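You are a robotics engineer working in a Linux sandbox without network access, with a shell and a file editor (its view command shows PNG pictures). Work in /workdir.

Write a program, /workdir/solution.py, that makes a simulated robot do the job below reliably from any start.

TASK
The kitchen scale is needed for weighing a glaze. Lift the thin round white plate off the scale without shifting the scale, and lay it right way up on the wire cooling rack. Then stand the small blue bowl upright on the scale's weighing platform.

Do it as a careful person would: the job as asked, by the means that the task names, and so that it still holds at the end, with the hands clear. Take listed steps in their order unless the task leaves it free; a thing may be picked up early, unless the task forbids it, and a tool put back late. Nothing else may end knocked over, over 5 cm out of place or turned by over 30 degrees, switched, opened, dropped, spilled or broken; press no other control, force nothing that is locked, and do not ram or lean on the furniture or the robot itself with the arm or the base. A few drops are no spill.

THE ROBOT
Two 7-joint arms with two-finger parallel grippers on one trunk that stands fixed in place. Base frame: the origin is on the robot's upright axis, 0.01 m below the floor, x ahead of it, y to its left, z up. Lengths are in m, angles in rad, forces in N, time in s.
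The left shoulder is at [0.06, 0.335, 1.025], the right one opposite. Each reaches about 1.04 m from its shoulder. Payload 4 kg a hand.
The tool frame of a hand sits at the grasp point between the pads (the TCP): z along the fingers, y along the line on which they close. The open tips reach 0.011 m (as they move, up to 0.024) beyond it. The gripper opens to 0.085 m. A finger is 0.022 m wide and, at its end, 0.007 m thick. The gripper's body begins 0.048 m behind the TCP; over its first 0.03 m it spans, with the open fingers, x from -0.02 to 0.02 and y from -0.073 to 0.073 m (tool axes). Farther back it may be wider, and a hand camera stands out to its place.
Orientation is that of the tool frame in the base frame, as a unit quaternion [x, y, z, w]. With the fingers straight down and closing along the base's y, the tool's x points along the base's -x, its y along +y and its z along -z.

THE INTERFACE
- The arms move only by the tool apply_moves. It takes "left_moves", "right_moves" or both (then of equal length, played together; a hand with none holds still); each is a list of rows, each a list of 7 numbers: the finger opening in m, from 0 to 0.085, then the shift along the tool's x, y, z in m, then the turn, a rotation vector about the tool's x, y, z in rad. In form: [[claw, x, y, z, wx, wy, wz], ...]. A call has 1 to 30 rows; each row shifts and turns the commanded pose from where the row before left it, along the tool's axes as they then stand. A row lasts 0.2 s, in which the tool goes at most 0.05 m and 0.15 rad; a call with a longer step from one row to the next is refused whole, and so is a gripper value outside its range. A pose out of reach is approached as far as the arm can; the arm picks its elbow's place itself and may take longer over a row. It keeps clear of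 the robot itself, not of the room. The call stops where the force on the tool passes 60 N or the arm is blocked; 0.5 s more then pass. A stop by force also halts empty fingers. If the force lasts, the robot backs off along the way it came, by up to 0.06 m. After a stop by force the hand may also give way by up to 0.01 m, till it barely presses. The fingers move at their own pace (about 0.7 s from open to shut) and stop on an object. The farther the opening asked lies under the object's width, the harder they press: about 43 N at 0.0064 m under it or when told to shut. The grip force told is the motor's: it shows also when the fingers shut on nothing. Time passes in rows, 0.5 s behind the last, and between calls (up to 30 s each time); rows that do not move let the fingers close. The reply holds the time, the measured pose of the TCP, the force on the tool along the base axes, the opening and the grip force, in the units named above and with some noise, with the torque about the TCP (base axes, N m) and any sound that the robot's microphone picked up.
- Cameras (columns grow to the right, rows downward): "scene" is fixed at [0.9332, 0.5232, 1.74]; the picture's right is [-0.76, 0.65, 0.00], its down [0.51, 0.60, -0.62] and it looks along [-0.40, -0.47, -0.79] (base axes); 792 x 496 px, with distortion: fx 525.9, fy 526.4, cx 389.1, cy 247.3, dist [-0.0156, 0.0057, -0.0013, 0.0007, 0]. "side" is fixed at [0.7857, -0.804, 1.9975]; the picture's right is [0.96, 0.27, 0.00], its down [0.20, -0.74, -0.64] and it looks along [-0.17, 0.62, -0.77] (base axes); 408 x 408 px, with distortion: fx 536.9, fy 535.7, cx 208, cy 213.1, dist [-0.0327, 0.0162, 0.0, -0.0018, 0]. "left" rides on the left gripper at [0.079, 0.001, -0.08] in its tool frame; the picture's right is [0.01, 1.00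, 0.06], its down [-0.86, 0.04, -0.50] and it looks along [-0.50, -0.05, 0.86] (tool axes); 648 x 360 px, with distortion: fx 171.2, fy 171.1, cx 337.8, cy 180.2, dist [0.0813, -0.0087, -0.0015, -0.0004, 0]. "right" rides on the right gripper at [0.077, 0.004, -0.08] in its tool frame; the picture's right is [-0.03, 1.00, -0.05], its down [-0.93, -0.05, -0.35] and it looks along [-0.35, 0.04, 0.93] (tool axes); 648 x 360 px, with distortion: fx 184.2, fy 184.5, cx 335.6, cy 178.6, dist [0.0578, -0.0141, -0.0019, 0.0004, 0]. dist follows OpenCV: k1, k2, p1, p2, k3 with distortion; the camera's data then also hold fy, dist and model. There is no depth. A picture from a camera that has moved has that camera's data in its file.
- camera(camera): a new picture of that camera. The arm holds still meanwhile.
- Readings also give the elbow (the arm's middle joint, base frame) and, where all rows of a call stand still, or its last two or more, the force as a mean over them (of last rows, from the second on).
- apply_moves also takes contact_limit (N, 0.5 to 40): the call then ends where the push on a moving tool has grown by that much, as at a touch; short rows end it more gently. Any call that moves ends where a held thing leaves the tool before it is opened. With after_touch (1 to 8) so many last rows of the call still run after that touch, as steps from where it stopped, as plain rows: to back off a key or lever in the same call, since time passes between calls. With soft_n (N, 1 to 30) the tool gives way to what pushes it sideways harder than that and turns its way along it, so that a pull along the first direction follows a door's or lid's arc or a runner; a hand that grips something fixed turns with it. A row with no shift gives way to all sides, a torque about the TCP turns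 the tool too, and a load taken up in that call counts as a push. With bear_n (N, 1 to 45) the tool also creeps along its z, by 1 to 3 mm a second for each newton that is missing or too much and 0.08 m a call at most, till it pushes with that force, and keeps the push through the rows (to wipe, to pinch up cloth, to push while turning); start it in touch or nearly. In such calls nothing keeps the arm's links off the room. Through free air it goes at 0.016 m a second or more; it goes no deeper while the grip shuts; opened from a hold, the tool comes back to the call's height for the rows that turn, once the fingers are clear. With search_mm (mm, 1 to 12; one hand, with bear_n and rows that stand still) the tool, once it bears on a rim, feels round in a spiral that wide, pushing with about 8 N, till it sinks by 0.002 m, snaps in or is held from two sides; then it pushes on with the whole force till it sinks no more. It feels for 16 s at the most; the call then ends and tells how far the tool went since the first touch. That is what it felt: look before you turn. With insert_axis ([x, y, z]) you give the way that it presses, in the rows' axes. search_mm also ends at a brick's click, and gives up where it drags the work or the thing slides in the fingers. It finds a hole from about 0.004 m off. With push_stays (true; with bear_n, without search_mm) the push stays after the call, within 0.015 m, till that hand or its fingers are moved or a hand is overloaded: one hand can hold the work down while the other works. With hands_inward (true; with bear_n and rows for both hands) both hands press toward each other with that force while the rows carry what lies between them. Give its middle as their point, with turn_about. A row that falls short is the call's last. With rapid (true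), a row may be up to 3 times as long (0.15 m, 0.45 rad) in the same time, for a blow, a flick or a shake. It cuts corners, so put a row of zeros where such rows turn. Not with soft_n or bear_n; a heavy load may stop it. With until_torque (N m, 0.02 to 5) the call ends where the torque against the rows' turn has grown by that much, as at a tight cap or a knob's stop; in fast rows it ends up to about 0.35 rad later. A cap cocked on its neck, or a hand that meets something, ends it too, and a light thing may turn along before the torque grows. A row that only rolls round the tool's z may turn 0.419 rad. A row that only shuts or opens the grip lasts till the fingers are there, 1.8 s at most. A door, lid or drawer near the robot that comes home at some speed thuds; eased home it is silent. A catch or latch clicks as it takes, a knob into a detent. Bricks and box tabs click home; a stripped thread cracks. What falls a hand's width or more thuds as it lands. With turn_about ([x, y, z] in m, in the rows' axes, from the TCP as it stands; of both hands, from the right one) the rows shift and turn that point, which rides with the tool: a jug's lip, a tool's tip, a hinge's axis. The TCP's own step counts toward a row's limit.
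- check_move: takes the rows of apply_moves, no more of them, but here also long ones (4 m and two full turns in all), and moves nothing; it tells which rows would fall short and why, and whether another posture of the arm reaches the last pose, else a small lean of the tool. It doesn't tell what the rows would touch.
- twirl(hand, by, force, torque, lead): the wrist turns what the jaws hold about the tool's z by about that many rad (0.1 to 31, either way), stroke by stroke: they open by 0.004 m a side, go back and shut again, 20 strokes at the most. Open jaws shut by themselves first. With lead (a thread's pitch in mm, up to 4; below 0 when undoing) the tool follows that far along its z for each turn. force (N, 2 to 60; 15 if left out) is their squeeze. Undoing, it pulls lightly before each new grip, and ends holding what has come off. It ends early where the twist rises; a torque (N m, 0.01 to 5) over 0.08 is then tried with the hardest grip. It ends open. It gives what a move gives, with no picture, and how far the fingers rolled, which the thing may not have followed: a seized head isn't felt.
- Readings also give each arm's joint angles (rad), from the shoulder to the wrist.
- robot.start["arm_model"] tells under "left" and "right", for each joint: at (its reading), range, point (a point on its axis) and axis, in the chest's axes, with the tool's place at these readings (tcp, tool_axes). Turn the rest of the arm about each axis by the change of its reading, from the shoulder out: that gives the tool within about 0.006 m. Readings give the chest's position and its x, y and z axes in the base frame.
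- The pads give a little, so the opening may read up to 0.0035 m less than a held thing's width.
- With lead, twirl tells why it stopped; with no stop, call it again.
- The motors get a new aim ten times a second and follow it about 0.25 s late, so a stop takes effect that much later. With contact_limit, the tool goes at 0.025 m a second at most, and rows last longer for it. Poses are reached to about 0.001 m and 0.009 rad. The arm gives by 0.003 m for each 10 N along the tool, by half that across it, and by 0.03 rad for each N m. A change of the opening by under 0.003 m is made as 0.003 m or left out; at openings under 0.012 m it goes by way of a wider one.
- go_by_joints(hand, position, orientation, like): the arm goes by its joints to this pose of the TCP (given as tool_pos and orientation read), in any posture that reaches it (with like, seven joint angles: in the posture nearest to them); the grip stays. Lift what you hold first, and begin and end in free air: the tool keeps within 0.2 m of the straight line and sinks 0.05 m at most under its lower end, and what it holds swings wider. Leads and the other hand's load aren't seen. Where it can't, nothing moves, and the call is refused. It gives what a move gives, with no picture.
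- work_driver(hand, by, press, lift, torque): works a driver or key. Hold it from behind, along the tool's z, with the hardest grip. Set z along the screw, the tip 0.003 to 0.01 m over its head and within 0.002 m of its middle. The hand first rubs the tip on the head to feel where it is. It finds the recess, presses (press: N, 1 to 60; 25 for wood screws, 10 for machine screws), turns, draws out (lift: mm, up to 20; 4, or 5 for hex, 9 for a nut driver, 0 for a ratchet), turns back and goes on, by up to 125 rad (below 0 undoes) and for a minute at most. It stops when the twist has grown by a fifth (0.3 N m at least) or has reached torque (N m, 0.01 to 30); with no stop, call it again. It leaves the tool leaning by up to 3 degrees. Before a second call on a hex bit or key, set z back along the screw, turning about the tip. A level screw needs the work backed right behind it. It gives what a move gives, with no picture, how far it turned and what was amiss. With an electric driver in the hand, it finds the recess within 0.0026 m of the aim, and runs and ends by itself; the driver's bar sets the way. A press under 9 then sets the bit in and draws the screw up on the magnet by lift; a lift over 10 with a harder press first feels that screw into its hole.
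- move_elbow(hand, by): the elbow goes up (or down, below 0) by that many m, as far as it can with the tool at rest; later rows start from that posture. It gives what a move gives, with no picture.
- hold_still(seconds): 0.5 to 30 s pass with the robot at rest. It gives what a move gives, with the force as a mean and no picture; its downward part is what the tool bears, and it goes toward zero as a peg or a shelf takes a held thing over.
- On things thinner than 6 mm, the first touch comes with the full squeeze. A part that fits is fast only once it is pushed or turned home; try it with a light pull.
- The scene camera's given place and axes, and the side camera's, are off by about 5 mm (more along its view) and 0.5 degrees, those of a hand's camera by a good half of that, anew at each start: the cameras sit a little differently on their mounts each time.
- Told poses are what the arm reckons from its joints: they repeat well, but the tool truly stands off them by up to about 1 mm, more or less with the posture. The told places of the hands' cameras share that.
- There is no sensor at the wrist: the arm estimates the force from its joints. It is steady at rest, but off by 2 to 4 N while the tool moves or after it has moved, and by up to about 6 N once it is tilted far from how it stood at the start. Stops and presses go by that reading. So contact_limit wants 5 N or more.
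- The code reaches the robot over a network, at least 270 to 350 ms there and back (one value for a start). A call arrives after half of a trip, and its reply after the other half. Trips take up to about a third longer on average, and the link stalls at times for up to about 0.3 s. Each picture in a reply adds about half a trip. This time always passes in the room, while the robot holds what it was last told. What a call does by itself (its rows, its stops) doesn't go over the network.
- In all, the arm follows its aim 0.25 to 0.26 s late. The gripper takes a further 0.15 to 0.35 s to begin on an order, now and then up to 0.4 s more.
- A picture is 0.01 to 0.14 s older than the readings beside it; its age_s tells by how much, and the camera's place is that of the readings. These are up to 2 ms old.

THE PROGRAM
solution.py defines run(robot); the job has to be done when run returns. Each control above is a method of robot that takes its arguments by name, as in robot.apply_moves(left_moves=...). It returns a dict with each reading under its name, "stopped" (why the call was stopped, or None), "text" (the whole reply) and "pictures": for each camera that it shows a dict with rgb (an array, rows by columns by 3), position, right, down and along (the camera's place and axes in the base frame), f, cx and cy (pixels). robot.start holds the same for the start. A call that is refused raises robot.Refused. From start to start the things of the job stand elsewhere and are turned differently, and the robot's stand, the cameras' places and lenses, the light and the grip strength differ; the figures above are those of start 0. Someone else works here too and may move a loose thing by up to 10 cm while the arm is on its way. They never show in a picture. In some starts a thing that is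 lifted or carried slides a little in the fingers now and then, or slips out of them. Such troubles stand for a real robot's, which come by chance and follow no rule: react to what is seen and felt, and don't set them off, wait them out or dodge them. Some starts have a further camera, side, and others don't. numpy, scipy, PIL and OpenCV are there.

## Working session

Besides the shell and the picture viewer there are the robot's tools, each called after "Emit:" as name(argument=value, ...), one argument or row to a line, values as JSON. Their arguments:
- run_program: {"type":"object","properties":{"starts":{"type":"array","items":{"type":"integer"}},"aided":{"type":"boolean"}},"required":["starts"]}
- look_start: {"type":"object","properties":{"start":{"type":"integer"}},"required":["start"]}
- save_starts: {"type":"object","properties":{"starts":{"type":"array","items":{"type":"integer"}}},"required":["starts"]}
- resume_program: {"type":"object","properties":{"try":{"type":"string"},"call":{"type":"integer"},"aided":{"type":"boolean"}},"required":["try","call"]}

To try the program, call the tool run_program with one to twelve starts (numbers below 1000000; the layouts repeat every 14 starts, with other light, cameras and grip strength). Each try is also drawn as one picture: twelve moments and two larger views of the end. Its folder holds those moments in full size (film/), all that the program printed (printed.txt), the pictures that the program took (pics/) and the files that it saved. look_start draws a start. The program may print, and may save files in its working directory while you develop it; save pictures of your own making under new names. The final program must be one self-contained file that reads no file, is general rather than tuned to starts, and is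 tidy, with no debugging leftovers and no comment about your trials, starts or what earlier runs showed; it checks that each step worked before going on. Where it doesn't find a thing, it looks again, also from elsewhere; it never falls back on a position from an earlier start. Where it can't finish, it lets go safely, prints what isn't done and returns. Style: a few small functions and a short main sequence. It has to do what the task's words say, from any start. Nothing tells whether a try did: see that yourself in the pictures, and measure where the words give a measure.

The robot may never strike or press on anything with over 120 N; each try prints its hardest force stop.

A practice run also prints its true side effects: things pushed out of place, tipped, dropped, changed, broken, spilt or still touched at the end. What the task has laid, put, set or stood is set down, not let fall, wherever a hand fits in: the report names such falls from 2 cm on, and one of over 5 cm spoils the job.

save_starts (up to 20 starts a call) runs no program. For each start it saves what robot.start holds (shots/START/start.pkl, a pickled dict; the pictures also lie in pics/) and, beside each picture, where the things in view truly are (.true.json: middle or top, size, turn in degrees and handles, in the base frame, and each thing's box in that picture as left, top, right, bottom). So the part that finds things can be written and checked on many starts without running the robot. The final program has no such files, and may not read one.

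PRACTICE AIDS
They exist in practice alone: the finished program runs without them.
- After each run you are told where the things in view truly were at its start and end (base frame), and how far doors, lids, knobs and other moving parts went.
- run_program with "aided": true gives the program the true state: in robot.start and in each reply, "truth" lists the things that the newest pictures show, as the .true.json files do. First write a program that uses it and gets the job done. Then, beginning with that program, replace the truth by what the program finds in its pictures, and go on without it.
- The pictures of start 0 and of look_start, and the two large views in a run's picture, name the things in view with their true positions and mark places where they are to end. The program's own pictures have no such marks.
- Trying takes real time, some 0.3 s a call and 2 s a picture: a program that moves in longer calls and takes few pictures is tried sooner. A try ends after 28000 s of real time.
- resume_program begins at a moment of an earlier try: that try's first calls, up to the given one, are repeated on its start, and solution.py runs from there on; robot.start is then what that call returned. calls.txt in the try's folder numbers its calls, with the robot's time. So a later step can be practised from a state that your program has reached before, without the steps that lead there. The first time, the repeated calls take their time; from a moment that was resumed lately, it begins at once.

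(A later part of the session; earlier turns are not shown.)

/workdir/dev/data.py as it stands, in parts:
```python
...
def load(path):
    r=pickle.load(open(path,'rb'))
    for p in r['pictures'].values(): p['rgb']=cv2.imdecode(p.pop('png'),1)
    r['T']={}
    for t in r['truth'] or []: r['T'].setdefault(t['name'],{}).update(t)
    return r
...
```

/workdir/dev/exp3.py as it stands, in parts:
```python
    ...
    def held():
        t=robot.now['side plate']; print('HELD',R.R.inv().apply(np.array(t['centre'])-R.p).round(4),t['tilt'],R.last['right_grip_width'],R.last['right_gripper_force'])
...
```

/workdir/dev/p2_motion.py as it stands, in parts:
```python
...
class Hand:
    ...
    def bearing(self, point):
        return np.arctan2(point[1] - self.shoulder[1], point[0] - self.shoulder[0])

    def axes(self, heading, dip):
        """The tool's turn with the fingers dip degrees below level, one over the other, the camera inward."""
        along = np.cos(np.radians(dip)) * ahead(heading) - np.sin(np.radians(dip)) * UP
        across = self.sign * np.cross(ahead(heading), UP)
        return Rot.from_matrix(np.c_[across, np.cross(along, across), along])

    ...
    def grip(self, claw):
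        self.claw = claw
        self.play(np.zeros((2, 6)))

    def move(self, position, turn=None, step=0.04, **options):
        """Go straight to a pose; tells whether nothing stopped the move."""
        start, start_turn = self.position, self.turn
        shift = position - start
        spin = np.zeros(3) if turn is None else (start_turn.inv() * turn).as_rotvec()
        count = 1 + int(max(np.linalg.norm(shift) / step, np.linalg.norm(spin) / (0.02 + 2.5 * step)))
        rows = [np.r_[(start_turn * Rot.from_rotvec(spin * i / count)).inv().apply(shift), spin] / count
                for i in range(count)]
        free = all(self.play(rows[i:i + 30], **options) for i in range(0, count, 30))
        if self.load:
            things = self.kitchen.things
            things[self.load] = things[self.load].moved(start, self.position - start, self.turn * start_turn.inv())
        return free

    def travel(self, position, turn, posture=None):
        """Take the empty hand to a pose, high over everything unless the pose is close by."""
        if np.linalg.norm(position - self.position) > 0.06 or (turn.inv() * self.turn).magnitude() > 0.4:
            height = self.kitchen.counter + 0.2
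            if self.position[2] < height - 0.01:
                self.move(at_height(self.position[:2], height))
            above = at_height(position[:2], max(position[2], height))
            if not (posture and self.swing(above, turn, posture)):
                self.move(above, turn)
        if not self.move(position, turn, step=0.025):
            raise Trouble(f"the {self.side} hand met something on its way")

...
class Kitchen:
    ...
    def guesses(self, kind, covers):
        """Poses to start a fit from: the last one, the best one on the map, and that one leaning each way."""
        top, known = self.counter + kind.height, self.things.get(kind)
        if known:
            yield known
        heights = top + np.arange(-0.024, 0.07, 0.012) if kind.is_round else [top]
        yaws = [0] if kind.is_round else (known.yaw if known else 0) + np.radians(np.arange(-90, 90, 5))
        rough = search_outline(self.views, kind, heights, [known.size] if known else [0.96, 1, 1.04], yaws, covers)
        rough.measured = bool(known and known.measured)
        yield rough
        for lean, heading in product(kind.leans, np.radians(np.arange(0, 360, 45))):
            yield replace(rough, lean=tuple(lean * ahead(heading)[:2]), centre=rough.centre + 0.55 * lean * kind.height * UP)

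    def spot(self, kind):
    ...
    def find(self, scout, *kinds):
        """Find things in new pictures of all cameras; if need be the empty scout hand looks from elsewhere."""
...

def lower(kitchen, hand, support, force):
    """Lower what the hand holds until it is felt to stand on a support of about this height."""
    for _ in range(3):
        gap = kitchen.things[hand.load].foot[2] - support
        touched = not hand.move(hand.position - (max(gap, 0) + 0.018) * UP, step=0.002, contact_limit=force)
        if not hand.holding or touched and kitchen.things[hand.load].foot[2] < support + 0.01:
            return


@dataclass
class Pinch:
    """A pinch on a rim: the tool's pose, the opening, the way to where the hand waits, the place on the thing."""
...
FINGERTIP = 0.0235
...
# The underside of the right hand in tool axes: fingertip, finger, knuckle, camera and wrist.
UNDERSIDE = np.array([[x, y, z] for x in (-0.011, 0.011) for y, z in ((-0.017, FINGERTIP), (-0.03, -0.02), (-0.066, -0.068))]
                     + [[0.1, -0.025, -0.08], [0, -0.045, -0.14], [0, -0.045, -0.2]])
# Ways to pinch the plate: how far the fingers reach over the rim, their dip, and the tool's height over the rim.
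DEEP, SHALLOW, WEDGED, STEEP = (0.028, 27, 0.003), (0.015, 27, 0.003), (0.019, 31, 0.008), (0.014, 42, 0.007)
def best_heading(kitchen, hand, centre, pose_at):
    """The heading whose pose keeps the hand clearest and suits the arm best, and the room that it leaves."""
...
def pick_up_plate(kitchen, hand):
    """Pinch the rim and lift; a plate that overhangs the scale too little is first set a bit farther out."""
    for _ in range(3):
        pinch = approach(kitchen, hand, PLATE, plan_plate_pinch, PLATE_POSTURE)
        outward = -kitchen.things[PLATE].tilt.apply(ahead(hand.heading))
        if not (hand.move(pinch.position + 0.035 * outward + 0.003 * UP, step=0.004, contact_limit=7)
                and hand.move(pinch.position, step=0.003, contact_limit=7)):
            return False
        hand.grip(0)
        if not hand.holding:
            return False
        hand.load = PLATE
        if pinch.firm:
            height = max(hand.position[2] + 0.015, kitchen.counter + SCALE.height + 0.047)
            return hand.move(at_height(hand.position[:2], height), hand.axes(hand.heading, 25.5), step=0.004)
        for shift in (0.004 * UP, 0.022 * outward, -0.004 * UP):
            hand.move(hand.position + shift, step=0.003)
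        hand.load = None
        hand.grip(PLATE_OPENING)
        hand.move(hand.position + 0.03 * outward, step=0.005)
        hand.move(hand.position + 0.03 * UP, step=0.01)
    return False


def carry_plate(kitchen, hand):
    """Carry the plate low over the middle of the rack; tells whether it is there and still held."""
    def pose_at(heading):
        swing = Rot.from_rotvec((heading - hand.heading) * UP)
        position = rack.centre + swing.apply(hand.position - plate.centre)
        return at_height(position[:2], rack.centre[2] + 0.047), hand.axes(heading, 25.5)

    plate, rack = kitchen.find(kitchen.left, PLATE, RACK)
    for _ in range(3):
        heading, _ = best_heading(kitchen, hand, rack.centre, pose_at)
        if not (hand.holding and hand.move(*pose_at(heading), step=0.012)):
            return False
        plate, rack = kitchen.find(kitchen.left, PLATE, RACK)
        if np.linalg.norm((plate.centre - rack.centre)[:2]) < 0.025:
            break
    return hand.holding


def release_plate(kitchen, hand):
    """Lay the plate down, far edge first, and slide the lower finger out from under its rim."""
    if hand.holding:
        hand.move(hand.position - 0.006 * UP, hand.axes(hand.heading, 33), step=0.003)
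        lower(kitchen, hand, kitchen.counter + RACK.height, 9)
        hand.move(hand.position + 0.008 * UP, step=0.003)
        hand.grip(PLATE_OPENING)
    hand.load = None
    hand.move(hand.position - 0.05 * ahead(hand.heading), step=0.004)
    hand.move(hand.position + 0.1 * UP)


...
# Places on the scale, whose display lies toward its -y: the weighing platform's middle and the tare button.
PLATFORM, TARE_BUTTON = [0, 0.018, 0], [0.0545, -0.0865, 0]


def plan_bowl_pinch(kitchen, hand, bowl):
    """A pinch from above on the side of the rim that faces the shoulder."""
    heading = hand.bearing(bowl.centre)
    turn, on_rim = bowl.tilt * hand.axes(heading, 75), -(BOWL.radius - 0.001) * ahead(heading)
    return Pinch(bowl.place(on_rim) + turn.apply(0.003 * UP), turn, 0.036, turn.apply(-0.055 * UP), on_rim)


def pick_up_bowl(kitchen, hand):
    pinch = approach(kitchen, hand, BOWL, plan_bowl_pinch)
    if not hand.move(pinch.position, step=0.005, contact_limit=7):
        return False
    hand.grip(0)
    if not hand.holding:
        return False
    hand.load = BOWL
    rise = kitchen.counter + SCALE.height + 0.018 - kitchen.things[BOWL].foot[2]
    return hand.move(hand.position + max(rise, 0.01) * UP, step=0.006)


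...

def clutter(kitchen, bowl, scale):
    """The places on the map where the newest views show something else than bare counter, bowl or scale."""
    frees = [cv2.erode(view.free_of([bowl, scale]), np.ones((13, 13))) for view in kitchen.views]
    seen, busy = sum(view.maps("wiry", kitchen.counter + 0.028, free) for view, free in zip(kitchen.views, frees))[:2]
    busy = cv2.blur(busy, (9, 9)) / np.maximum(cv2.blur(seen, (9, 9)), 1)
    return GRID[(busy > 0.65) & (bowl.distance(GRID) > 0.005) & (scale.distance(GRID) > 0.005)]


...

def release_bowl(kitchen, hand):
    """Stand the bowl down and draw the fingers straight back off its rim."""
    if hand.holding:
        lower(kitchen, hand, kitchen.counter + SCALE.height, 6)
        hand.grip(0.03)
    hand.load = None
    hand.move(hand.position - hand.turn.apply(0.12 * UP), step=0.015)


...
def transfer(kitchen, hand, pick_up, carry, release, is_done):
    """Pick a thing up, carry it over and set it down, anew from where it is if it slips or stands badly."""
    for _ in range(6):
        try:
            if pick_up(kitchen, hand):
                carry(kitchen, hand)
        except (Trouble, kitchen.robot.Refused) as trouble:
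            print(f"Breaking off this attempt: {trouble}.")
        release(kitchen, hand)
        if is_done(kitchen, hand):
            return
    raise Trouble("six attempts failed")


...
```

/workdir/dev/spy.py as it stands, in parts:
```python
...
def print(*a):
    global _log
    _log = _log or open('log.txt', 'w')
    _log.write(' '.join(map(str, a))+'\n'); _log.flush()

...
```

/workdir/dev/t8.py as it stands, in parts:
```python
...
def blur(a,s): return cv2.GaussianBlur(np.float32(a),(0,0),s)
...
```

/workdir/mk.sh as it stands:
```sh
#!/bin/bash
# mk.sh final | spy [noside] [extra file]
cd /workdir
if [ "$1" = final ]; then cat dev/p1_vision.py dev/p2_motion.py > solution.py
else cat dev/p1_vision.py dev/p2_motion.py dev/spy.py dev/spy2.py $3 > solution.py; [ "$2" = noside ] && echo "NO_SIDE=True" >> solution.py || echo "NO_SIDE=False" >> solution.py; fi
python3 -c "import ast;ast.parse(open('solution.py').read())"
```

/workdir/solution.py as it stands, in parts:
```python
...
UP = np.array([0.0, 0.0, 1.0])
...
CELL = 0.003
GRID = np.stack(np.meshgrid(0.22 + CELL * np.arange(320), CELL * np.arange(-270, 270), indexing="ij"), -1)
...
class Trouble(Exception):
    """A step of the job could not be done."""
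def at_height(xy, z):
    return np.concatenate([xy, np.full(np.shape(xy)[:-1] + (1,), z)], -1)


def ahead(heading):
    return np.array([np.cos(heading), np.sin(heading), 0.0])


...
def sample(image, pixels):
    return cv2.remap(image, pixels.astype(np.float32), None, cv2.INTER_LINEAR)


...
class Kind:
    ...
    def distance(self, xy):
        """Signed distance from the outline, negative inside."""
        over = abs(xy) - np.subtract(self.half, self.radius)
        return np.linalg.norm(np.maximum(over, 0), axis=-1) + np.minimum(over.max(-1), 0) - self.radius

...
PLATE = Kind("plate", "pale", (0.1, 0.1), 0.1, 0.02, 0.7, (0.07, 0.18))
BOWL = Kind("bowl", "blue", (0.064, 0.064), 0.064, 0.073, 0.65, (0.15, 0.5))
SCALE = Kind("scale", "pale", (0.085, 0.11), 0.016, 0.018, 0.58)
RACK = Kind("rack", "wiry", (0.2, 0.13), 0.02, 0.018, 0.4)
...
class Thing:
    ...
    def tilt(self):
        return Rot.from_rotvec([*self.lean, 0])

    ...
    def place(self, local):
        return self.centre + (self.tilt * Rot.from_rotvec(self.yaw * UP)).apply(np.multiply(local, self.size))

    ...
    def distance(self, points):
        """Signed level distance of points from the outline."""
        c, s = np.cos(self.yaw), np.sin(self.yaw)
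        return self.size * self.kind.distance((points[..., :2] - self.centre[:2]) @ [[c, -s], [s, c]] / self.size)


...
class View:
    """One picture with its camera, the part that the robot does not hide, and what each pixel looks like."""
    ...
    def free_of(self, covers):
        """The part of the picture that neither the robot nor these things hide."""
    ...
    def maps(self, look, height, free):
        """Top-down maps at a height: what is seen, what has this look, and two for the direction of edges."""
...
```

```bash
cd /workdir && python3 - <<'E'
s=open('dev/p2_motion.py').read()
def rep(a,b):
    global s
    assert s.count(a)==1,(a,s.count(a))
    s=s.replace(a,b)
def between(a,b,new):
    global s
    i=s.index(a); j=s.index(b,i); s=s[:i]+new+s[j:]

rep('''    def move(self, position, turn=None''','''    def pinch(self):
        """Shut the fingers; tells whether a rim is between them."""
        self.grip(0)
        return self.holding

    def move(self, position, turn=None''')
rep('''    def travel(self,''','''    def carry(self, position, turn):
        """Take the load gently to a pose of the hand; tells whether it is still held."""
        if self.holding and not self.move(position, turn, step=0.013) and self.pinch():
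            raise Trouble(f"the {self.load.name} met something on its way")
        return self.holding

    def travel(self,''')
rep('''            yield replace(rough, lean=tuple(lean * ahead(heading)[:2]), centre=rough.centre + 0.55 * lean * kind.height * UP)
''','''            raised = rough.centre + 0.55 * lean * kind.height * UP
            yield replace(rough, centre=raised, lean=tuple(lean * ahead(heading)[:2]))
''')
between('def lower(','@dataclass\nclass Pinch','''def lower(kitchen, hand, support, force):
    """Lower the load until it is felt to stand; a touch far above this kind of support doesn't count."""
    lowest = at_height(hand.position[:2], kitchen.counter + hand.load.height - 0.015)
    for _ in range(3):
        untouched = hand.move(lowest, step=0.002, contact_limit=force)
        gap = kitchen.things[hand.load].foot[2] - kitchen.counter - support.height
        if untouched or gap < 0.01 or not hand.holding:
            return


''')
between('UNDERSIDE = ','# Ways to pinch','''FINGER_BACK = [(-0.017, FINGERTIP), (-0.03, -0.02), (-0.066, -0.068)]
UNDERSIDE = np.array([[x, y, z] for x in (-0.011, 0.011) for y, z in FINGER_BACK]
                     + [[0.1, -0.025, -0.08], [0, -0.045, -0.14], [0, -0.045, -0.2]])
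''')
rep('''                and hand.move(pinch.position, step=0.003, contact_limit=7)):
            return False
        hand.grip(0)
        if not hand.holding:
            return False
''','''                and hand.move(pinch.position, step=0.003, contact_limit=7) and hand.pinch()):
            return False
''')
between('    """Carry the plate low over','def release_plate','''    """Carry the plate low over the middle of the rack."""
    def pose_at(heading):
        swing = Rot.from_rotvec((heading - hand.heading) * UP)
        position = rack.centre + swing.apply(hand.position - plate.centre)
        return at_height(position[:2], rack.centre[2] + 0.047), hand.axes(heading, 25.5)

    for _ in range(4):
        plate, rack = kitchen.find(kitchen.left, PLATE, RACK)
        if np.linalg.norm((plate.centre - rack.centre)[:2]) < 0.025:
            return
        heading, _ = best_heading(kitchen, hand, rack.centre, pose_at)
        if not hand.carry(*pose_at(heading)):
            return


''')
rep('''    if hand.holding:
        hand.move(hand.position - 0.006''','''    if hand.holding and hand.pinch():
        hand.move(hand.position - 0.006''')
rep('lower(kitchen, hand, kitchen.counter + RACK.height, 9)','lower(kitchen, hand, RACK, 9)')
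rep('''    if hand.holding:
        lower(kitchen, hand, kitchen.counter + SCALE.height, 6)''','''    if hand.holding and hand.pinch():
        lower(kitchen, hand, SCALE, 6)''')
rep('''    if not hand.move(pinch.position, step=0.005, contact_limit=7):
        return False
    hand.grip(0)
    if not hand.holding:
        return False
''','''    if not (hand.move(pinch.position, step=0.005, contact_limit=7) and hand.pinch()):
        return False
''')
rep('hand.axes(heading, 75)','hand.axes(heading, 73)')
rep('turn.apply(0.003 * UP), turn, 0.036, turn.apply(-0.055 * UP)','turn.apply(0.008 * UP), turn, 0.036, turn.apply(-0.06 * UP)')
rep('SCALE.height + 0.018 - kitchen','SCALE.height + BOWL_CLEARANCE - kitchen')
rep('[0.0545, -0.0865, 0]\n','[0.0545, -0.0865, 0]\nBOWL_CLEARANCE = 0.018  # how high the bowl is carried over the scale\n')
between('def clutter(','def release_bowl','''def free_room(kitchen, bowl, scale):
    """A map of the distance to whatever the newest views show besides bare counter, the bowl and the scale."""
    frees = [cv2.erode(view.free_of([bowl, scale]), np.ones((13, 13))) for view in kitchen.views]
    seen, busy = sum(view.maps("wiry", kitchen.counter + 0.028, free) for view, free in zip(kitchen.views, frees))[:2]
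    busy = cv2.blur(busy, (9, 9)) / np.maximum(cv2.blur(seen, (9, 9)), 1)
    bare = (busy < 0.65) | (bowl.distance(GRID) < 0.005) | (scale.distance(GRID) < 0.005)
    return CELL * cv2.distanceTransform(np.uint8(bare), cv2.DIST_L2, 5)


def route(bowl, scale, room):
    """Two points for the bowl's foot to pass: low round the clutter and the tare button, or else over them."""
    straight = np.linspace(bowl.foot, scale.place(PLATFORM), 4)
    straight[:, 2] = scale.centre[2] + BOWL_CLEARANCE
    sideways = np.cross(UP, straight[3] - straight[0]) / max(np.linalg.norm(straight[3] - straight[0]), 0.01)
    counter_front = min(bowl.foot[0] - 0.01, scale.centre[0] - 0.12)
    options = [(-1, straight[[0, 3]] + 0.03 * UP)]
    for asides in product(np.arange(-4, 5) * 0.02, repeat=2):
        corners = straight + np.outer([0, *asides, 0], sideways)
        path = np.linspace(corners[:-1, :2], corners[1:, :2], 12)
        if sample(room, (path - GRID[0, 0])[..., ::-1] / CELL).min() > 0.06 and path[..., 0].min() > counter_front:
            from_button = np.linalg.norm(path - scale.place(TARE_BUTTON)[:2], axis=-1).min()
            options.append((min(from_button, 0.045) - 0.15 * np.linalg.norm(asides), corners[1:3]))
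    return list(max(options, key=lambda option: option[0])[1])


def carry_bowl(kitchen, hand):
    """Carry the bowl level over the platform, stretch by stretch; stop over bare counter if it has slid far."""
    bowl, scale = kitchen.find(kitchen.right, BOWL, SCALE)
    way = route(bowl, scale, free_room(kitchen, bowl, scale))
    for _ in range(6):
        foot = way.pop(0) if way else scale.place(PLATFORM) + BOWL_CLEARANCE * UP
        turn = Rot.from_rotvec((hand.bearing(foot) - hand.heading) * UP) * bowl.tilt.inv()
        if not hand.carry(foot + turn.apply(hand.position - bowl.foot), turn * hand.turn):
            return
        bowl, scale = kitchen.find(kitchen.right, BOWL, SCALE)
        arrived = np.linalg.norm((bowl.foot - scale.place(PLATFORM))[:2]) < 0.007 and bowl.tilt.magnitude() < 0.1
        over_counter = scale.distance(bowl.foot) > 0.055 and foot[2] < scale.centre[2] + 0.03
        if arrived or (over_counter and hand.position[2] > bowl.centre[2] + 0.003):
            return


''')
rep('''            if pick_up(kitchen, hand):''','''            if pick_up(kitchen, hand):''')
open('dev/p2_motion.py','w').write(s)
E
awk 'length>120{print FILENAME": "FNR": "length}' dev/p1_vision.py dev/p2_motion.py; cat dev/sumlog.py
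cat >> dev/spy2.py <<'E'
_route = route
def route(bowl, scale, room):
    w = _route(bowl, scale, room); st = np.linspace(bowl.foot, scale.place(PLATFORM), 4)
    c = np.array([st[0], *w, st[3]]); path = np.linspace(c[:-1, :2], c[1:, :2], 12)
    print('busy', 9 if w[0][2] > scale.centre[2] + 0.03 else round(float(np.linalg.norm(path - scale.place(TARE_BUTTON)[:2], axis=-1).min()), 3)); return w
E
./mk.sh spy side
```

```text
import sys,glob,re,numpy as np
for d in sorted(glob.glob(f'runs/{sys.argv[1]}_*'),key=lambda s:int(s.split('start')[1])):
    L=open(d+'/log.txt').read().split('\n'); out=[]
    for k in ('plate','bowl','scale','rack'):
        S=[l for l in L if re.match(rf'\s+SEE@\d+ {k} ',l)]
        if not S: continue
        sc=[float(l.split('score ')[1].split()[0]) for l in S]
        er=[np.abs(np.array(l.split('[')[1].split(']')[0].split(),float)).max() for l in S[1 if k=='plate' else 0:] if 'err' in l] or [0]
        out.append(f'{k} {min(sc):.2f}/{max(er):.0f}')
    seq=' '.join(l[3:].replace('_plate','P').replace('_bowl','B').replace(' False','!') for l in L if l.startswith('<<') and 'False' in l)
    busy=[round(float(l.split()[1]),2) for l in L if l.startswith('busy')]
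    dark=[round(float(l.split()[1])) for l in L if 'darker' in l]
    t=[l.split('t=')[1].split()[0] for l in L if l.startswith('#')][-1]
    print(d[5:],'t',t,'|',' '.join(out),'|',seq,busy,dark,L[-2][:8] if L[-2].startswith('Done') else L[-2])
    for l in L:
        if ('TEXT' in l and "TEXT ['hardest" not in l and "TEXT ['stops" not in l) or ('stopped' in l and 'TOUCH' not in l): print('     ',re.sub(r' F=.*q=\[.*?\]','',l)[:230])
        if 'true' in l and 'plate' not in l and 'small bowl' not in l: print(l)
```

Emit:
run_program(
  starts=[55,41,57,67,65,26,47,62],
  aided=true,
)

```text
start 55: the program ran to its end; ended at 216 s after 139 calls; force stops 0; side effects: none; picture: runs/016_start55/film.png
truly, at the start (base frame, m): side plate middle [0.699, -0.008, 0.931], turned -171.0 degrees; cooling rack top [0.693, -0.325, 0.922], turned -156.0 degrees; small bowl middle [0.556, 0.316, 0.94], turned 39.0 degrees; kitchen scale pan top [0.699, -0.008, 0.921], turned -171.0 degrees; kitchen scale tare button middle [0.629, 0.086, 0.922], slid to -0.0 (shut 0.0, open 0.002)
truly, at the end (base frame, m): side plate middle [0.701, -0.317, 0.932], turned 162.0 degrees; cooling rack top [0.693, -0.325, 0.922], turned -156.0 degrees; small bowl middle [0.699, -0.007, 0.958], turned 24.0 degrees; kitchen scale pan top [0.699, -0.008, 0.921], turned -171.0 degrees; kitchen scale tare button middle [0.629, 0.086, 0.922], slid to -0.0 (shut 0.0, open 0.002); cooling rack middle [0.693, -0.325, 0.913], turned -156.0 degrees; kitchen scale middle [0.696, 0.009, 0.912], turned -171.0 degrees; whisk middle [0.778, 0.279, 0.93], turned -128.0 degrees; measuring jug middle [0.915, 0.225, 0.976], turned -41.0 degrees
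truly, parts that move: kitchen scale tare button slides from 0 (shut) to 2 (open) mm: -0 at the start, -0 to -0 on the way, -0 at the end
Done: the plate lies on the rack and the bowl stands on the scale.

start 41: the program ran to its end; ended at 198 s after 132 calls; force stops 0; side effects: none; picture: runs/016_start41/film.png
truly, at the start (base frame, m): side plate middle [0.699, -0.008, 0.931], turned -171.0 degrees; cooling rack top [0.693, -0.325, 0.922], turned -156.0 degrees; small bowl middle [0.556, 0.316, 0.94], turned 39.0 degrees; kitchen scale pan top [0.699, -0.008, 0.921], turned -171.0 degrees; kitchen scale tare button middle [0.629, 0.086, 0.922], slid to -0.0 (shut 0.0, open 0.002); cooling rack middle [0.693, -0.325, 0.913], turned -156.0 degrees; kitchen scale middle [0.696, 0.009, 0.912], turned -171.0 degrees; whisk middle [0.778, 0.279, 0.93], turned -128.0 degrees
truly, at the end (base frame, m): side plate middle [0.689, -0.312, 0.932], turned 163.0 degrees; cooling rack top [0.693, -0.325, 0.922], turned -156.0 degrees; small bowl middle [0.699, -0.009, 0.958], turned 16.0 degrees; kitchen scale pan top [0.699, -0.008, 0.921], turned -171.0 degrees; kitchen scale tare button middle [0.629, 0.086, 0.922], slid to -0.0 (shut 0.0, open 0.002); cooling rack middle [0.693, -0.325, 0.913], turned -156.0 degrees; kitchen scale middle [0.696, 0.009, 0.912], turned -171.0 degrees; whisk middle [0.778, 0.279, 0.93], turned -128.0 degrees; measuring jug middle [0.915, 0.225, 0.976], turned -41.0 degrees
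truly, parts that move: kitchen scale tare button slides from 0 (shut) to 2 (open) mm: -0 at the start, -0 to -0 on the way, -0 at the end
Done: the plate lies on the rack and the bowl stands on the scale.

start 57: the program ran to its end; ended at 208 s after 140 calls; force stops 0; side effects: none; picture: runs/016_start57/film.png
truly, at the start (base frame, m): side plate middle [0.726, 0.025, 0.919], turned -169.0 degrees; cooling rack top [0.675, -0.315, 0.909], turned -40.0 degrees; small bowl middle [0.61, 0.307, 0.928], turned 170.0 degrees; kitchen scale pan top [0.726, 0.025, 0.909], turned -169.0 degrees; kitchen scale tare button middle [0.652, 0.116, 0.91], slid to -0.0 (shut 0.0, open 0.002); cooling rack middle [0.675, -0.315, 0.9], turned -40.0 degrees; kitchen scale middle [0.723, 0.043, 0.9], turned -169.0 degrees
truly, at the end (base frame, m): side plate middle [0.675, -0.286, 0.919], turned 179.0 degrees; cooling rack top [0.675, -0.317, 0.909], turned -40.0 degrees; small bowl middle [0.726, 0.023, 0.946], turned 146.0 degrees; kitchen scale pan top [0.726, 0.025, 0.909], turned -169.0 degrees; kitchen scale tare button middle [0.652, 0.116, 0.91], slid to -0.0 (shut 0.0, open 0.002); cooling rack middle [0.675, -0.317, 0.9], turned -40.0 degrees; kitchen scale middle [0.723, 0.043, 0.9], turned -169.0 degrees; whisk middle [0.864, 0.29, 0.918], turned -140.0 degrees
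truly, parts that move: kitchen scale tare button slides from 0 (shut) to 2 (open) mm: -0 at the start, -0 to -0 on the way, -0 at the end
Done: the plate lies on the rack and the bowl stands on the scale.

start 67: the program ran to its end; ended at 201 s after 132 calls; force stops 0; side effects: none; picture: runs/016_start67/film.png
truly, at the start (base frame, m): side plate middle [0.696, -0.056, 0.92], turned 174.0 degrees; cooling rack top [0.635, -0.282, 0.91], turned 173.0 degrees; small bowl middle [0.644, 0.159, 0.928], turned -180.0 degrees; kitchen scale pan top [0.696, -0.056, 0.91], turned 174.0 degrees; kitchen scale tare button middle [0.653, 0.054, 0.911], slid to -0.0 (shut 0.0, open 0.002); cooling rack middle [0.635, -0.282, 0.901], turned 173.0 degrees
truly, at the end (base frame, m): side plate middle [0.64, -0.281, 0.92], turned 153.0 degrees; cooling rack top [0.635, -0.282, 0.91], turned 173.0 degrees; small bowl middle [0.697, -0.057, 0.946], turned 163.0 degrees; kitchen scale pan top [0.696, -0.056, 0.91], turned 174.0 degrees; cooling rack middle [0.635, -0.282, 0.901], turned 173.0 degrees; kitchen scale tare button middle [0.653, 0.054, 0.911], slid to -0.0 (shut 0.0, open 0.002); kitchen scale middle [0.698, -0.038, 0.901], turned 174.0 degrees; whisk middle [0.827, 0.24, 0.918], turned -82.0 degrees
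truly, parts that move: kitchen scale tare button slides from 0 (shut) to 2 (open) mm: -0 at the start, -0 to -0 on the way, -0 at the end
Done: the plate lies on the rack and the bowl stands on the scale.

start 65: the program ran to its end; ended at 194 s after 132 calls; force stops 0; side effects: none; picture: runs/016_start65/film.png
truly, at the start (base frame, m): side plate middle [0.649, -0.132, 0.932], turned 166.0 degrees; cooling rack top [0.585, -0.357, 0.922], turned 173.0 degrees; small bowl middle [0.679, 0.297, 0.941], turned -115.0 degrees; kitchen scale pan top [0.649, -0.132, 0.922], turned 166.0 degrees; kitchen scale tare button middle [0.622, -0.017, 0.923], slid to -0.0 (shut 0.0, open 0.002); kitchen scale middle [0.654, -0.114, 0.913], turned 166.0 degrees; whisk middle [0.793, 0.16, 0.931], turned -119.0 degrees; cooling rack middle [0.585, -0.357, 0.913], turned 173.0 degrees
truly, at the end (base frame, m): side plate middle [0.594, -0.357, 0.932], turned 137.0 degrees; cooling rack top [0.585, -0.357, 0.922], turned 173.0 degrees; small bowl middle [0.649, -0.133, 0.959], turned -149.0 degrees; kitchen scale pan top [0.649, -0.132, 0.922], turned 166.0 degrees; cooling rack middle [0.585, -0.357, 0.913], turned 173.0 degrees; kitchen scale tare button middle [0.622, -0.017, 0.923], slid to -0.0 (shut 0.0, open 0.002); kitchen scale middle [0.654, -0.114, 0.913], turned 166.0 degrees; measuring jug middle [0.885, 0.042, 0.977], turned -60.0 degrees; whisk middle [0.793, 0.16, 0.931], turned -119.0 degrees
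truly, parts that move: kitchen scale tare button slides from 0 (shut) to 2 (open) mm: -0 at the start, -0 to -0 on the way, -0 at the end
Done: the plate lies on the rack and the bowl stands on the scale.

start 26: the program ran to its end; ended at 198 s after 132 calls; force stops 0; side effects: none; picture: runs/016_start26/film.png
truly, at the start (base frame, m): side plate middle [0.685, 0.088, 0.931], turned -160.0 degrees; cooling rack top [0.743, -0.262, 0.921], turned -2.0 degrees; small bowl middle [0.518, 0.342, 0.94], turned 22.0 degrees; kitchen scale pan top [0.685, 0.088, 0.921], turned -160.0 degrees; kitchen scale tare button middle [0.598, 0.167, 0.922], slid to -0.0 (shut 0.0, open 0.002); kitchen scale middle [0.679, 0.105, 0.912], turned -160.0 degrees; cooling rack middle [0.743, -0.262, 0.912], turned -2.0 degrees
truly, at the end (base frame, m): side plate middle [0.736, -0.254, 0.931], turned 171.0 degrees; cooling rack top [0.743, -0.262, 0.921], turned -2.0 degrees; small bowl middle [0.687, 0.087, 0.958], turned -3.0 degrees; kitchen scale pan top [0.685, 0.088, 0.921], turned -160.0 degrees; kitchen scale tare button middle [0.598, 0.167, 0.922], slid to -0.0 (shut 0.0, open 0.002); kitchen scale middle [0.679, 0.105, 0.912], turned -160.0 degrees; cooling rack middle [0.743, -0.262, 0.912], turned -2.0 degrees; whisk middle [0.816, 0.387, 0.93], turned -92.0 degrees
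truly, parts that move: kitchen scale tare button slides from 0 (shut) to 2 (open) mm: -0 at the start, -0 to -0 on the way, -0 at the end
Done: the plate lies on the rack and the bowl stands on the scale.

start 47: the program ran to its end; ended at 201 s after 132 calls; force stops 0; side effects: none; picture: runs/016_start47/film.png
truly, at the start (base frame, m): side plate middle [0.649, -0.013, 0.933], turned -177.0 degrees; cooling rack top [0.635, -0.333, 0.923], turned -15.0 degrees; small bowl middle [0.511, 0.435, 0.941], turned -129.0 degrees; kitchen scale pan top [0.649, -0.013, 0.923], turned -177.0 degrees; kitchen scale tare button middle [0.588, 0.088, 0.924], slid to -0.0 (shut 0.0, open 0.002); kitchen scale middle [0.648, 0.005, 0.914], turned -177.0 degrees; cooling rack middle [0.635, -0.333, 0.914], turned -15.0 degrees
truly, at the end (base frame, m): side plate middle [0.632, -0.329, 0.933], turned 153.0 degrees; cooling rack top [0.635, -0.333, 0.923], turned -15.0 degrees; small bowl middle [0.648, -0.011, 0.959], turned -167.0 degrees; kitchen scale pan top [0.649, -0.013, 0.923], turned -177.0 degrees; kitchen scale tare button middle [0.588, 0.088, 0.924], slid to -0.0 (shut 0.0, open 0.002); cooling rack middle [0.635, -0.333, 0.914], turned -15.0 degrees; kitchen scale middle [0.648, 0.005, 0.914], turned -177.0 degrees; whisk middle [0.748, 0.268, 0.931], turned -143.0 degrees; measuring jug middle [0.89, 0.222, 0.977], turned -148.0 degrees
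truly, parts that move: kitchen scale tare button slides from 0 (shut) to 2 (open) mm: -0 at the start, -0 to -0 on the way, -0 at the end
Done: the plate lies on the rack and the bowl stands on the scale.

start 62: the program ran to its end; ended at 204 s after 132 calls; force stops 0; side effects: none; picture: runs/016_start62/film.png
truly, at the start (base frame, m): side plate middle [0.632, 0.067, 0.923], turned -160.0 degrees; cooling rack top [0.722, -0.246, 0.914], turned -7.0 degrees; small bowl middle [0.456, 0.459, 0.932], turned 103.0 degrees; kitchen scale pan top [0.632, 0.067, 0.913], turned -160.0 degrees; kitchen scale middle [0.626, 0.084, 0.904], turned -160.0 degrees; kitchen scale tare button middle [0.545, 0.145, 0.914], slid to -0.0 (shut 0.0, open 0.002); cooling rack middle [0.722, -0.246, 0.905], turned -7.0 degrees
truly, at the end (base frame, m): side plate middle [0.721, -0.242, 0.923], turned 173.0 degrees; cooling rack top [0.722, -0.246, 0.913], turned -7.0 degrees; small bowl middle [0.632, 0.065, 0.95], turned 59.0 degrees; kitchen scale pan top [0.632, 0.067, 0.913], turned -160.0 degrees; kitchen scale tare button middle [0.545, 0.145, 0.914], slid to -0.0 (shut 0.0, open 0.002); kitchen scale middle [0.626, 0.084, 0.904], turned -160.0 degrees; cooling rack middle [0.722, -0.246, 0.904], turned -7.0 degrees; whisk middle [0.721, 0.37, 0.922], turned -82.0 degrees
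truly, parts that move: kitchen scale tare button slides from 0 (shut) to 2 (open) mm: -0 at the start, -0 to -0 on the way, -0 at the end
Done: the plate lies on the rack and the bowl stands on the scale.
```

```bash
cd /workdir && python3 dev/sumlog.py 016 | cut -c1-200; sed -n '/<< pick_up_plate/,/plate_is_on_rack True/p' runs/016_start57/log.txt | sed 's/ q=\[[^]]*\]//' | cut -c1-170;  for s in 55 41; do echo == $s; sed -n '/>> pick_up_bowl/,/<< release_bowl/p' runs/016_start$s/log.txt | sed 's/ q=\[[^]]*\]//' | grep -v 'SEE.*scale' | cut -c1-170 | tail -24; done
```

```text
016_start26 t 195.7 | plate 0.88/2 bowl 0.86/2 scale 0.86/1 rack 0.66/7 |  [0.04] [] Done: th
016_start41 t 195.2 | plate 0.95/2 bowl 0.91/3 scale 0.88/2 rack 0.66/10 |  [0.04] [] Done: th
016_start47 t 199.0 | plate 0.95/1 bowl 0.86/3 scale 0.91/3 rack 0.75/6 |  [0.03] [] Done: th
016_start55 t 213.4 | plate 0.86/2 bowl 0.83/3 scale 0.84/2 rack 0.70/10 |  [0.05] [] Done: th
016_start57 t 206.2 | plate 0.90/2 bowl 0.82/2 scale 0.86/2 rack 0.66/11 |  [0.05] [] Done: th
      true cooling rack [0.675, -0.317, 0.9, -40.0, 0] [0.891, 0.91]
016_start62 t 201.6 | plate 0.92/2 bowl 0.86/5 scale 0.85/2 rack 0.68/3 |  [0.05] [] Done: th
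016_start65 t 191.4 | plate 0.94/1 bowl 0.88/4 scale 0.89/1 rack 0.70/10 |  [0.04] [] Done: th
016_start67 t 198.9 | plate 0.82/5 bowl 0.84/2 scale 0.70/3 rack 0.63/11 |  [0.04] [] Done: th
<< pick_up_plate True
>> carry_plate
   SEE@55 plate score 0.95 size 0.998 err [-0.4 -0.8  1.2] tilt 4.1/4
   SEE@55 rack score 0.77 size 1.000 err [-8.   6.   0.4] yaw 0
#56 r t=94.3 p=[0.581, -0.2672, 0.9567] F=[2.3, 0.4, -2.1] w=0.0044 
      true side plate [0.677, -0.288, 0.945, 180.0, 7] [0.922, 0.968]
   SEE@60 plate score 0.93 size 0.998 err [ 0.1 -0.7  1.2] tilt 6.7/7
   SEE@60 rack score 0.66 size 1.000 err [-11.    7.    0.4] yaw 0
<< carry_plate None
>> release_plate
#61 r t=100.7 p=[0.581, -0.2667, 0.9566] F=[2.3, 0.4, -2.0] w=0.0044 
#62 r t=102.5 p=[0.5818, -0.2668, 0.9525] F=[1.9, 0.1, -0.6] w=0.0044 
      true side plate [0.676, -0.287, 0.929, 180.0, 12] [0.891, 0.968]
      true cooling rack [0.675, -0.317, 0.9, -40.0, 0] [0.891, 0.91]
#63 r t=106.0 p=[0.5802, -0.265, 0.9345] F=[0.2, 2.2, 4.4] w=0.0056 stopped in row 14 (right hand): TOUCH
      true side plate [0.675, -0.287, 0.924, 179.0, 5] [0.903, 0.944]
#64 r t=107.5 p=[0.5809, -0.2662, 0.9416] F=[2.0, 0.4, 1.9] w=0.0052 
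      true side plate [0.676, -0.288, 0.926, 179.0, 7] [0.9, 0.951]
#65 r t=109.5 p=[0.5808, -0.2663, 0.9414] F=[1.5, -0.7, -0.6] w=0.02 
      true side plate [0.676, -0.286, 0.921, 179.0, 2] [0.908, 0.934]
#66 r t=112.9 p=[0.5359, -0.2445, 0.9427] F=[2.0, -0.5, -0.2] w=0.02 
      true side plate [0.675, -0.286, 0.919, 179.0, 0] [0.909, 0.93]
#67 r t=114.4 p=[0.5357, -0.2449, 1.0423] F=[0.8, -0.6, -0.1] w=0.02 
<< release_plate None
>> plate_is_on_rack
#68 r t=116.1 p=[0.5359, -0.2453, 1.0913] F=[1.6, 0.3, -0.2] w=0.0851 
#69 r t=118.9 p=[0.538, -0.315, 1.1729] F=[2.1, 1.0, -0.2] w=0.0851 
#70 r t=120.0 p=[0.538, -0.315, 1.1715] F=[1.1, 0.6, -0.4] w=0.0851 
   SEE@74 plate score 0.98 size 0.998 err [ 0.3 -0.2  1.6] tilt 0.3/0
   SEE@74 rack score 0.75 size 1.000 err [-8.   5.   0.4] yaw 0
<< plate_is_on_rack True
== 55
      true small bowl [0.558, 0.232, 0.941, 41.0, 2] [0.901, 0.981]
#110 l t=181.6 p=[0.5003, 0.2435, 1.0029] F=[0.3, 0.8, -3.9] w=0.006 
      true small bowl [0.557, 0.231, 0.978, 41.0, 2] [0.939, 1.017]
<< pick_up_bowl True
>> carry_bowl
   SEE@114 bowl score 0.83 size 0.974 err [-1.   0.5 -1.8] tilt 1.2/2
busy 0.048
#115 l t=186.9 p=[0.5009, 0.1438, 1.0022] F=[0.0, 0.8, -3.4] w=0.006 
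      true small bowl [0.554, 0.12, 0.976, 29.0, 1] [0.938, 1.014]
   SEE@119 bowl score 0.89 size 0.974 err [ 0.9  1.1 -3.1] tilt 1.5/1
#120 l t=192.3 p=[0.5477, 0.0696, 1.0043] F=[-0.4, 0.8, -3.0] w=0.006 
      true small bowl [0.598, 0.041, 0.978, 24.0, 0] [0.941, 1.015]
   SEE@124 bowl score 0.91 size 0.974 err [-0.1  0.6 -1.8] tilt 0.7/0
#125 l t=197.8 p=[0.6481, 0.0211, 1.0037] F=[-0.4, 0.7, -3.1] w=0.006 
      true small bowl [0.698, -0.007, 0.977, 24.0, 1] [0.94, 1.015]
   SEE@129 bowl score 0.89 size 0.974 err [ 1.2 -0.3 -1.9] tilt 0.3/1
<< carry_bowl None
>> release_bowl
#130 l t=202.2 p=[0.6483, 0.0211, 1.004] F=[-0.5, 0.5, -3.1] w=0.006 
#131 l t=205.8 p=[0.6487, 0.0212, 0.9842] F=[-0.7, -0.4, -0.5] w=0.006 stopped in row 14 (left hand): TOUCH
      true small bowl [0.699, -0.007, 0.958, 24.0, 0] [0.921, 0.995]
#132 l t=207.7 p=[0.6488, 0.0212, 0.9844] F=[-0.2, -0.6, 0.4] w=0.03 
#133 l t=210.4 p=[0.6213, 0.0372, 1.0991] F=[-0.8, 0.6, -1.3] w=0.03 
<< release_bowl None
== 41
#103 l t=164.1 p=[0.4956, 0.3176, 1.0036] F=[-2.3, 1.8, -3.9] w=0.004 
      true small bowl [0.556, 0.317, 0.97, 42.0, 3] [0.93, 1.01]
<< pick_up_bowl True
>> carry_bowl
   SEE@107 bowl score 0.91 size 0.971 err [-0.7 -0.8  1.4] tilt 2.5/3
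busy 0.043
#108 l t=169.8 p=[0.5469, 0.2185, 1.01] F=[0.3, 2.0, -2.9] w=0.004 
      true small bowl [0.606, 0.208, 0.975, 31.0, 0] [0.938, 1.012]
   SEE@112 bowl score 0.91 size 0.971 err [-0.9 -0.2  1. ] tilt 0.4/0
#113 l t=175.5 p=[0.5257, 0.0918, 1.0103] F=[-1.0, 2.4, -2.1] w=0.004 
      true small bowl [0.58, 0.067, 0.975, 17.0, 1] [0.938, 1.013]
   SEE@117 bowl score 0.91 size 0.971 err [-0.9  0.5  0.7] tilt 0.4/1
#118 l t=181.4 p=[0.6459, 0.0189, 1.0105] F=[-0.8, 0.6, -1.7] w=0.004 
      true small bowl [0.7, -0.008, 0.976, 16.0, 1] [0.937, 1.014]
   SEE@122 bowl score 0.94 size 0.971 err [-1.1  0.8  0.3] tilt 0.4/1
<< carry_bowl None
>> release_bowl
#123 l t=185.2 p=[0.6456, 0.0188, 1.01] F=[-2.4, 0.2, -2.2] w=0.004 
#124 l t=188.4 p=[0.6451, 0.0182, 0.993] F=[-0.5, 1.4, -1.0] w=0.004 stopped in row 12 (left hand): TOUCH
      true small bowl [0.699, -0.008, 0.958, 16.0, 1] [0.92, 0.996]
#125 l t=190.0 p=[0.6452, 0.0182, 0.9932] F=[-0.2, 1.5, 0.5] w=0.03 
      true small bowl [0.699, -0.009, 0.958, 16.0, 0] [0.921, 0.994]
#126 l t=192.4 p=[0.6157, 0.0306, 1.1089] F=[-2.1, 1.0, 0.0] w=0.03 
<< release_bowl None
```

```bash
cd /workdir && python3 - <<'E'
s=open('dev/p2_motion.py').read()
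def rep(a,b):
    global s
    assert s.count(a)==1,(a,s.count(a))
    s=s.replace(a,b)
rep("np.linalg.norm((plate.centre - rack.centre)[:2]) < 0.025","np.linalg.norm((plate.centre - rack.centre)[:2]) < 0.015")
rep('''            options.append((min(from_button, 0.045) - 0.15 * np.linalg.norm(asides), corners[1:3]))''',
'''            length = np.linalg.norm(np.diff(corners, axis=0), axis=1).sum()
            options.append((min(from_button, 0.045) - 0.3 * length, corners[1:3]))''')
open('dev/p2_motion.py','w').write(s)
E
cat > dev/blind.py <<'E'

_init = View.__init__
def _blind(self, picture, mount, readings):
    if picture['position'][2] > 1.6:
        picture = dict(picture, rgb=np.full_like(picture['rgb'], 60))
    _init(self, picture, mount, readings)
    if picture['position'][2] > 1.6: self.free[:] = 0
View.__init__ = _blind
E
./mk.sh spy noside dev/blind.py
```

```text
(no output)
```

Emit:
run_program(
  starts=[68,69,70,71],
  aided=true,
)

```text
start 68: the program ran to its end; ended at 197 s after 118 calls; force stops 0; side effects: none; picture: runs/017_start68/film.png
truly, at the start (base frame, m): side plate middle [0.685, 0.088, 0.931], turned -160.0 degrees; cooling rack top [0.743, -0.262, 0.921], turned -2.0 degrees; small bowl middle [0.518, 0.341, 0.94], turned 22.0 degrees; kitchen scale pan top [0.685, 0.088, 0.921], turned -160.0 degrees; kitchen scale tare button middle [0.598, 0.167, 0.922], slid to -0.0 (shut 0.0, open 0.002); kitchen scale middle [0.679, 0.105, 0.912], turned -160.0 degrees
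truly, at the end (base frame, m): side plate middle [0.724, -0.249, 0.931], turned 175.0 degrees; cooling rack top [0.743, -0.262, 0.921], turned -2.0 degrees; small bowl middle [0.685, 0.087, 0.958], turned -5.0 degrees; kitchen scale pan top [0.685, 0.088, 0.921], turned -160.0 degrees; kitchen scale tare button middle [0.598, 0.167, 0.922], slid to -0.0 (shut 0.0, open 0.002); kitchen scale middle [0.679, 0.105, 0.912], turned -160.0 degrees; cooling rack middle [0.743, -0.262, 0.912], turned -2.0 degrees; whisk middle [0.817, 0.387, 0.93], turned -92.0 degrees
truly, parts that move: kitchen scale tare button slides from 0 (shut) to 2 (open) mm: -0 at the start, -0 to -0 on the way, -0 at the end
Done: the plate lies on the rack and the bowl stands on the scale.

start 69: the program ran to its end; ended at 270 s after 160 calls; force stops 0; side effects: none; picture: runs/017_start69/film.png
truly, at the start (base frame, m): side plate middle [0.699, -0.008, 0.931], turned -171.0 degrees; cooling rack top [0.693, -0.324, 0.922], turned -156.0 degrees; small bowl middle [0.556, 0.316, 0.94], turned 39.0 degrees; kitchen scale pan top [0.699, -0.008, 0.921], turned -171.0 degrees; kitchen scale tare button middle [0.629, 0.086, 0.922], slid to -0.0 (shut 0.0, open 0.002); kitchen scale middle [0.696, 0.009, 0.912], turned -171.0 degrees; whisk middle [0.778, 0.279, 0.93], turned -128.0 degrees
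truly, at the end (base frame, m): side plate middle [0.676, -0.326, 0.932], turned 157.0 degrees; cooling rack top [0.693, -0.324, 0.922], turned -156.0 degrees; small bowl middle [0.698, -0.007, 0.958], turned 16.0 degrees; kitchen scale pan top [0.699, -0.008, 0.921], turned -171.0 degrees; kitchen scale tare button middle [0.629, 0.086, 0.922], slid to -0.0 (shut 0.0, open 0.002); cooling rack middle [0.693, -0.324, 0.913], turned -156.0 degrees; kitchen scale middle [0.696, 0.009, 0.912], turned -171.0 degrees; whisk middle [0.778, 0.279, 0.93], turned -128.0 degrees; measuring jug middle [0.915, 0.225, 0.976], turned -41.0 degrees
truly, parts that move: kitchen scale tare button slides from 0 (shut) to 2 (open) mm: -0 at the start, -0 to -0 on the way, -0 at the end
Done: the plate lies on the rack and the bowl stands on the scale.

start 70: the program ran to its end; ended at 219 s after 130 calls; force stops 0; side effects: none; picture: runs/017_start70/film.png
truly, at the start (base frame, m): side plate middle [0.653, 0.036, 0.938], turned 166.0 degrees; cooling rack top [0.664, -0.246, 0.928], turned -178.0 degrees; small bowl middle [0.606, 0.316, 0.946], turned -50.0 degrees; kitchen scale pan top [0.653, 0.036, 0.928], turned 166.0 degrees; kitchen scale tare button middle [0.626, 0.15, 0.929], slid to -0.0 (shut 0.0, open 0.002); cooling rack middle [0.664, -0.246, 0.919], turned -178.0 degrees; kitchen scale middle [0.658, 0.053, 0.919], turned 166.0 degrees
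truly, at the end (base frame, m): side plate middle [0.645, -0.242, 0.938], turned 150.0 degrees; cooling rack top [0.664, -0.246, 0.928], turned -178.0 degrees; small bowl middle [0.654, 0.037, 0.964], turned -79.0 degrees; kitchen scale pan top [0.653, 0.036, 0.928], turned 166.0 degrees; kitchen scale tare button middle [0.626, 0.15, 0.929], slid to -0.0 (shut 0.0, open 0.002); cooling rack middle [0.664, -0.246, 0.919], turned -178.0 degrees; kitchen scale middle [0.658, 0.053, 0.919], turned 166.0 degrees
truly, parts that move: kitchen scale tare button slides from 0 (shut) to 2 (open) mm: -0 at the start, -0 to -0 on the way, -0 at the end
Done: the plate lies on the rack and the bowl stands on the scale.

start 71: the program ran to its end; ended at 236 s after 123 calls; force stops 0; side effects: none; picture: runs/017_start71/film.png
truly, at the start (base frame, m): side plate middle [0.726, 0.025, 0.919], turned -169.0 degrees; cooling rack top [0.675, -0.315, 0.909], turned -40.0 degrees; small bowl middle [0.61, 0.308, 0.928], turned 170.0 degrees; kitchen scale pan top [0.726, 0.025, 0.909], turned -169.0 degrees; kitchen scale tare button middle [0.652, 0.116, 0.91], slid to -0.0 (shut 0.0, open 0.002); kitchen scale middle [0.723, 0.043, 0.9], turned -169.0 degrees
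truly, at the end (base frame, m): side plate middle [0.733, 0.026, 0.919], turned -170.0 degrees; cooling rack top [0.675, -0.315, 0.909], turned -40.0 degrees; small bowl middle [0.61, 0.308, 0.928], turned 170.0 degrees; kitchen scale pan top [0.733, 0.026, 0.909], turned -170.0 degrees; kitchen scale middle [0.73, 0.044, 0.9], turned -170.0 degrees; kitchen scale tare button middle [0.661, 0.119, 0.91], slid to -0.0 (shut 0.0, open 0.002); cooling rack middle [0.675, -0.315, 0.9], turned -40.0 degrees
truly, parts that move: kitchen scale tare button slides from 0 (shut) to 2 (open) mm: -0 at the start, -0 to -0 on the way, -0 at the end
Not done: lay the plate on the rack; stand the bowl on the scale (six attempts failed).
```

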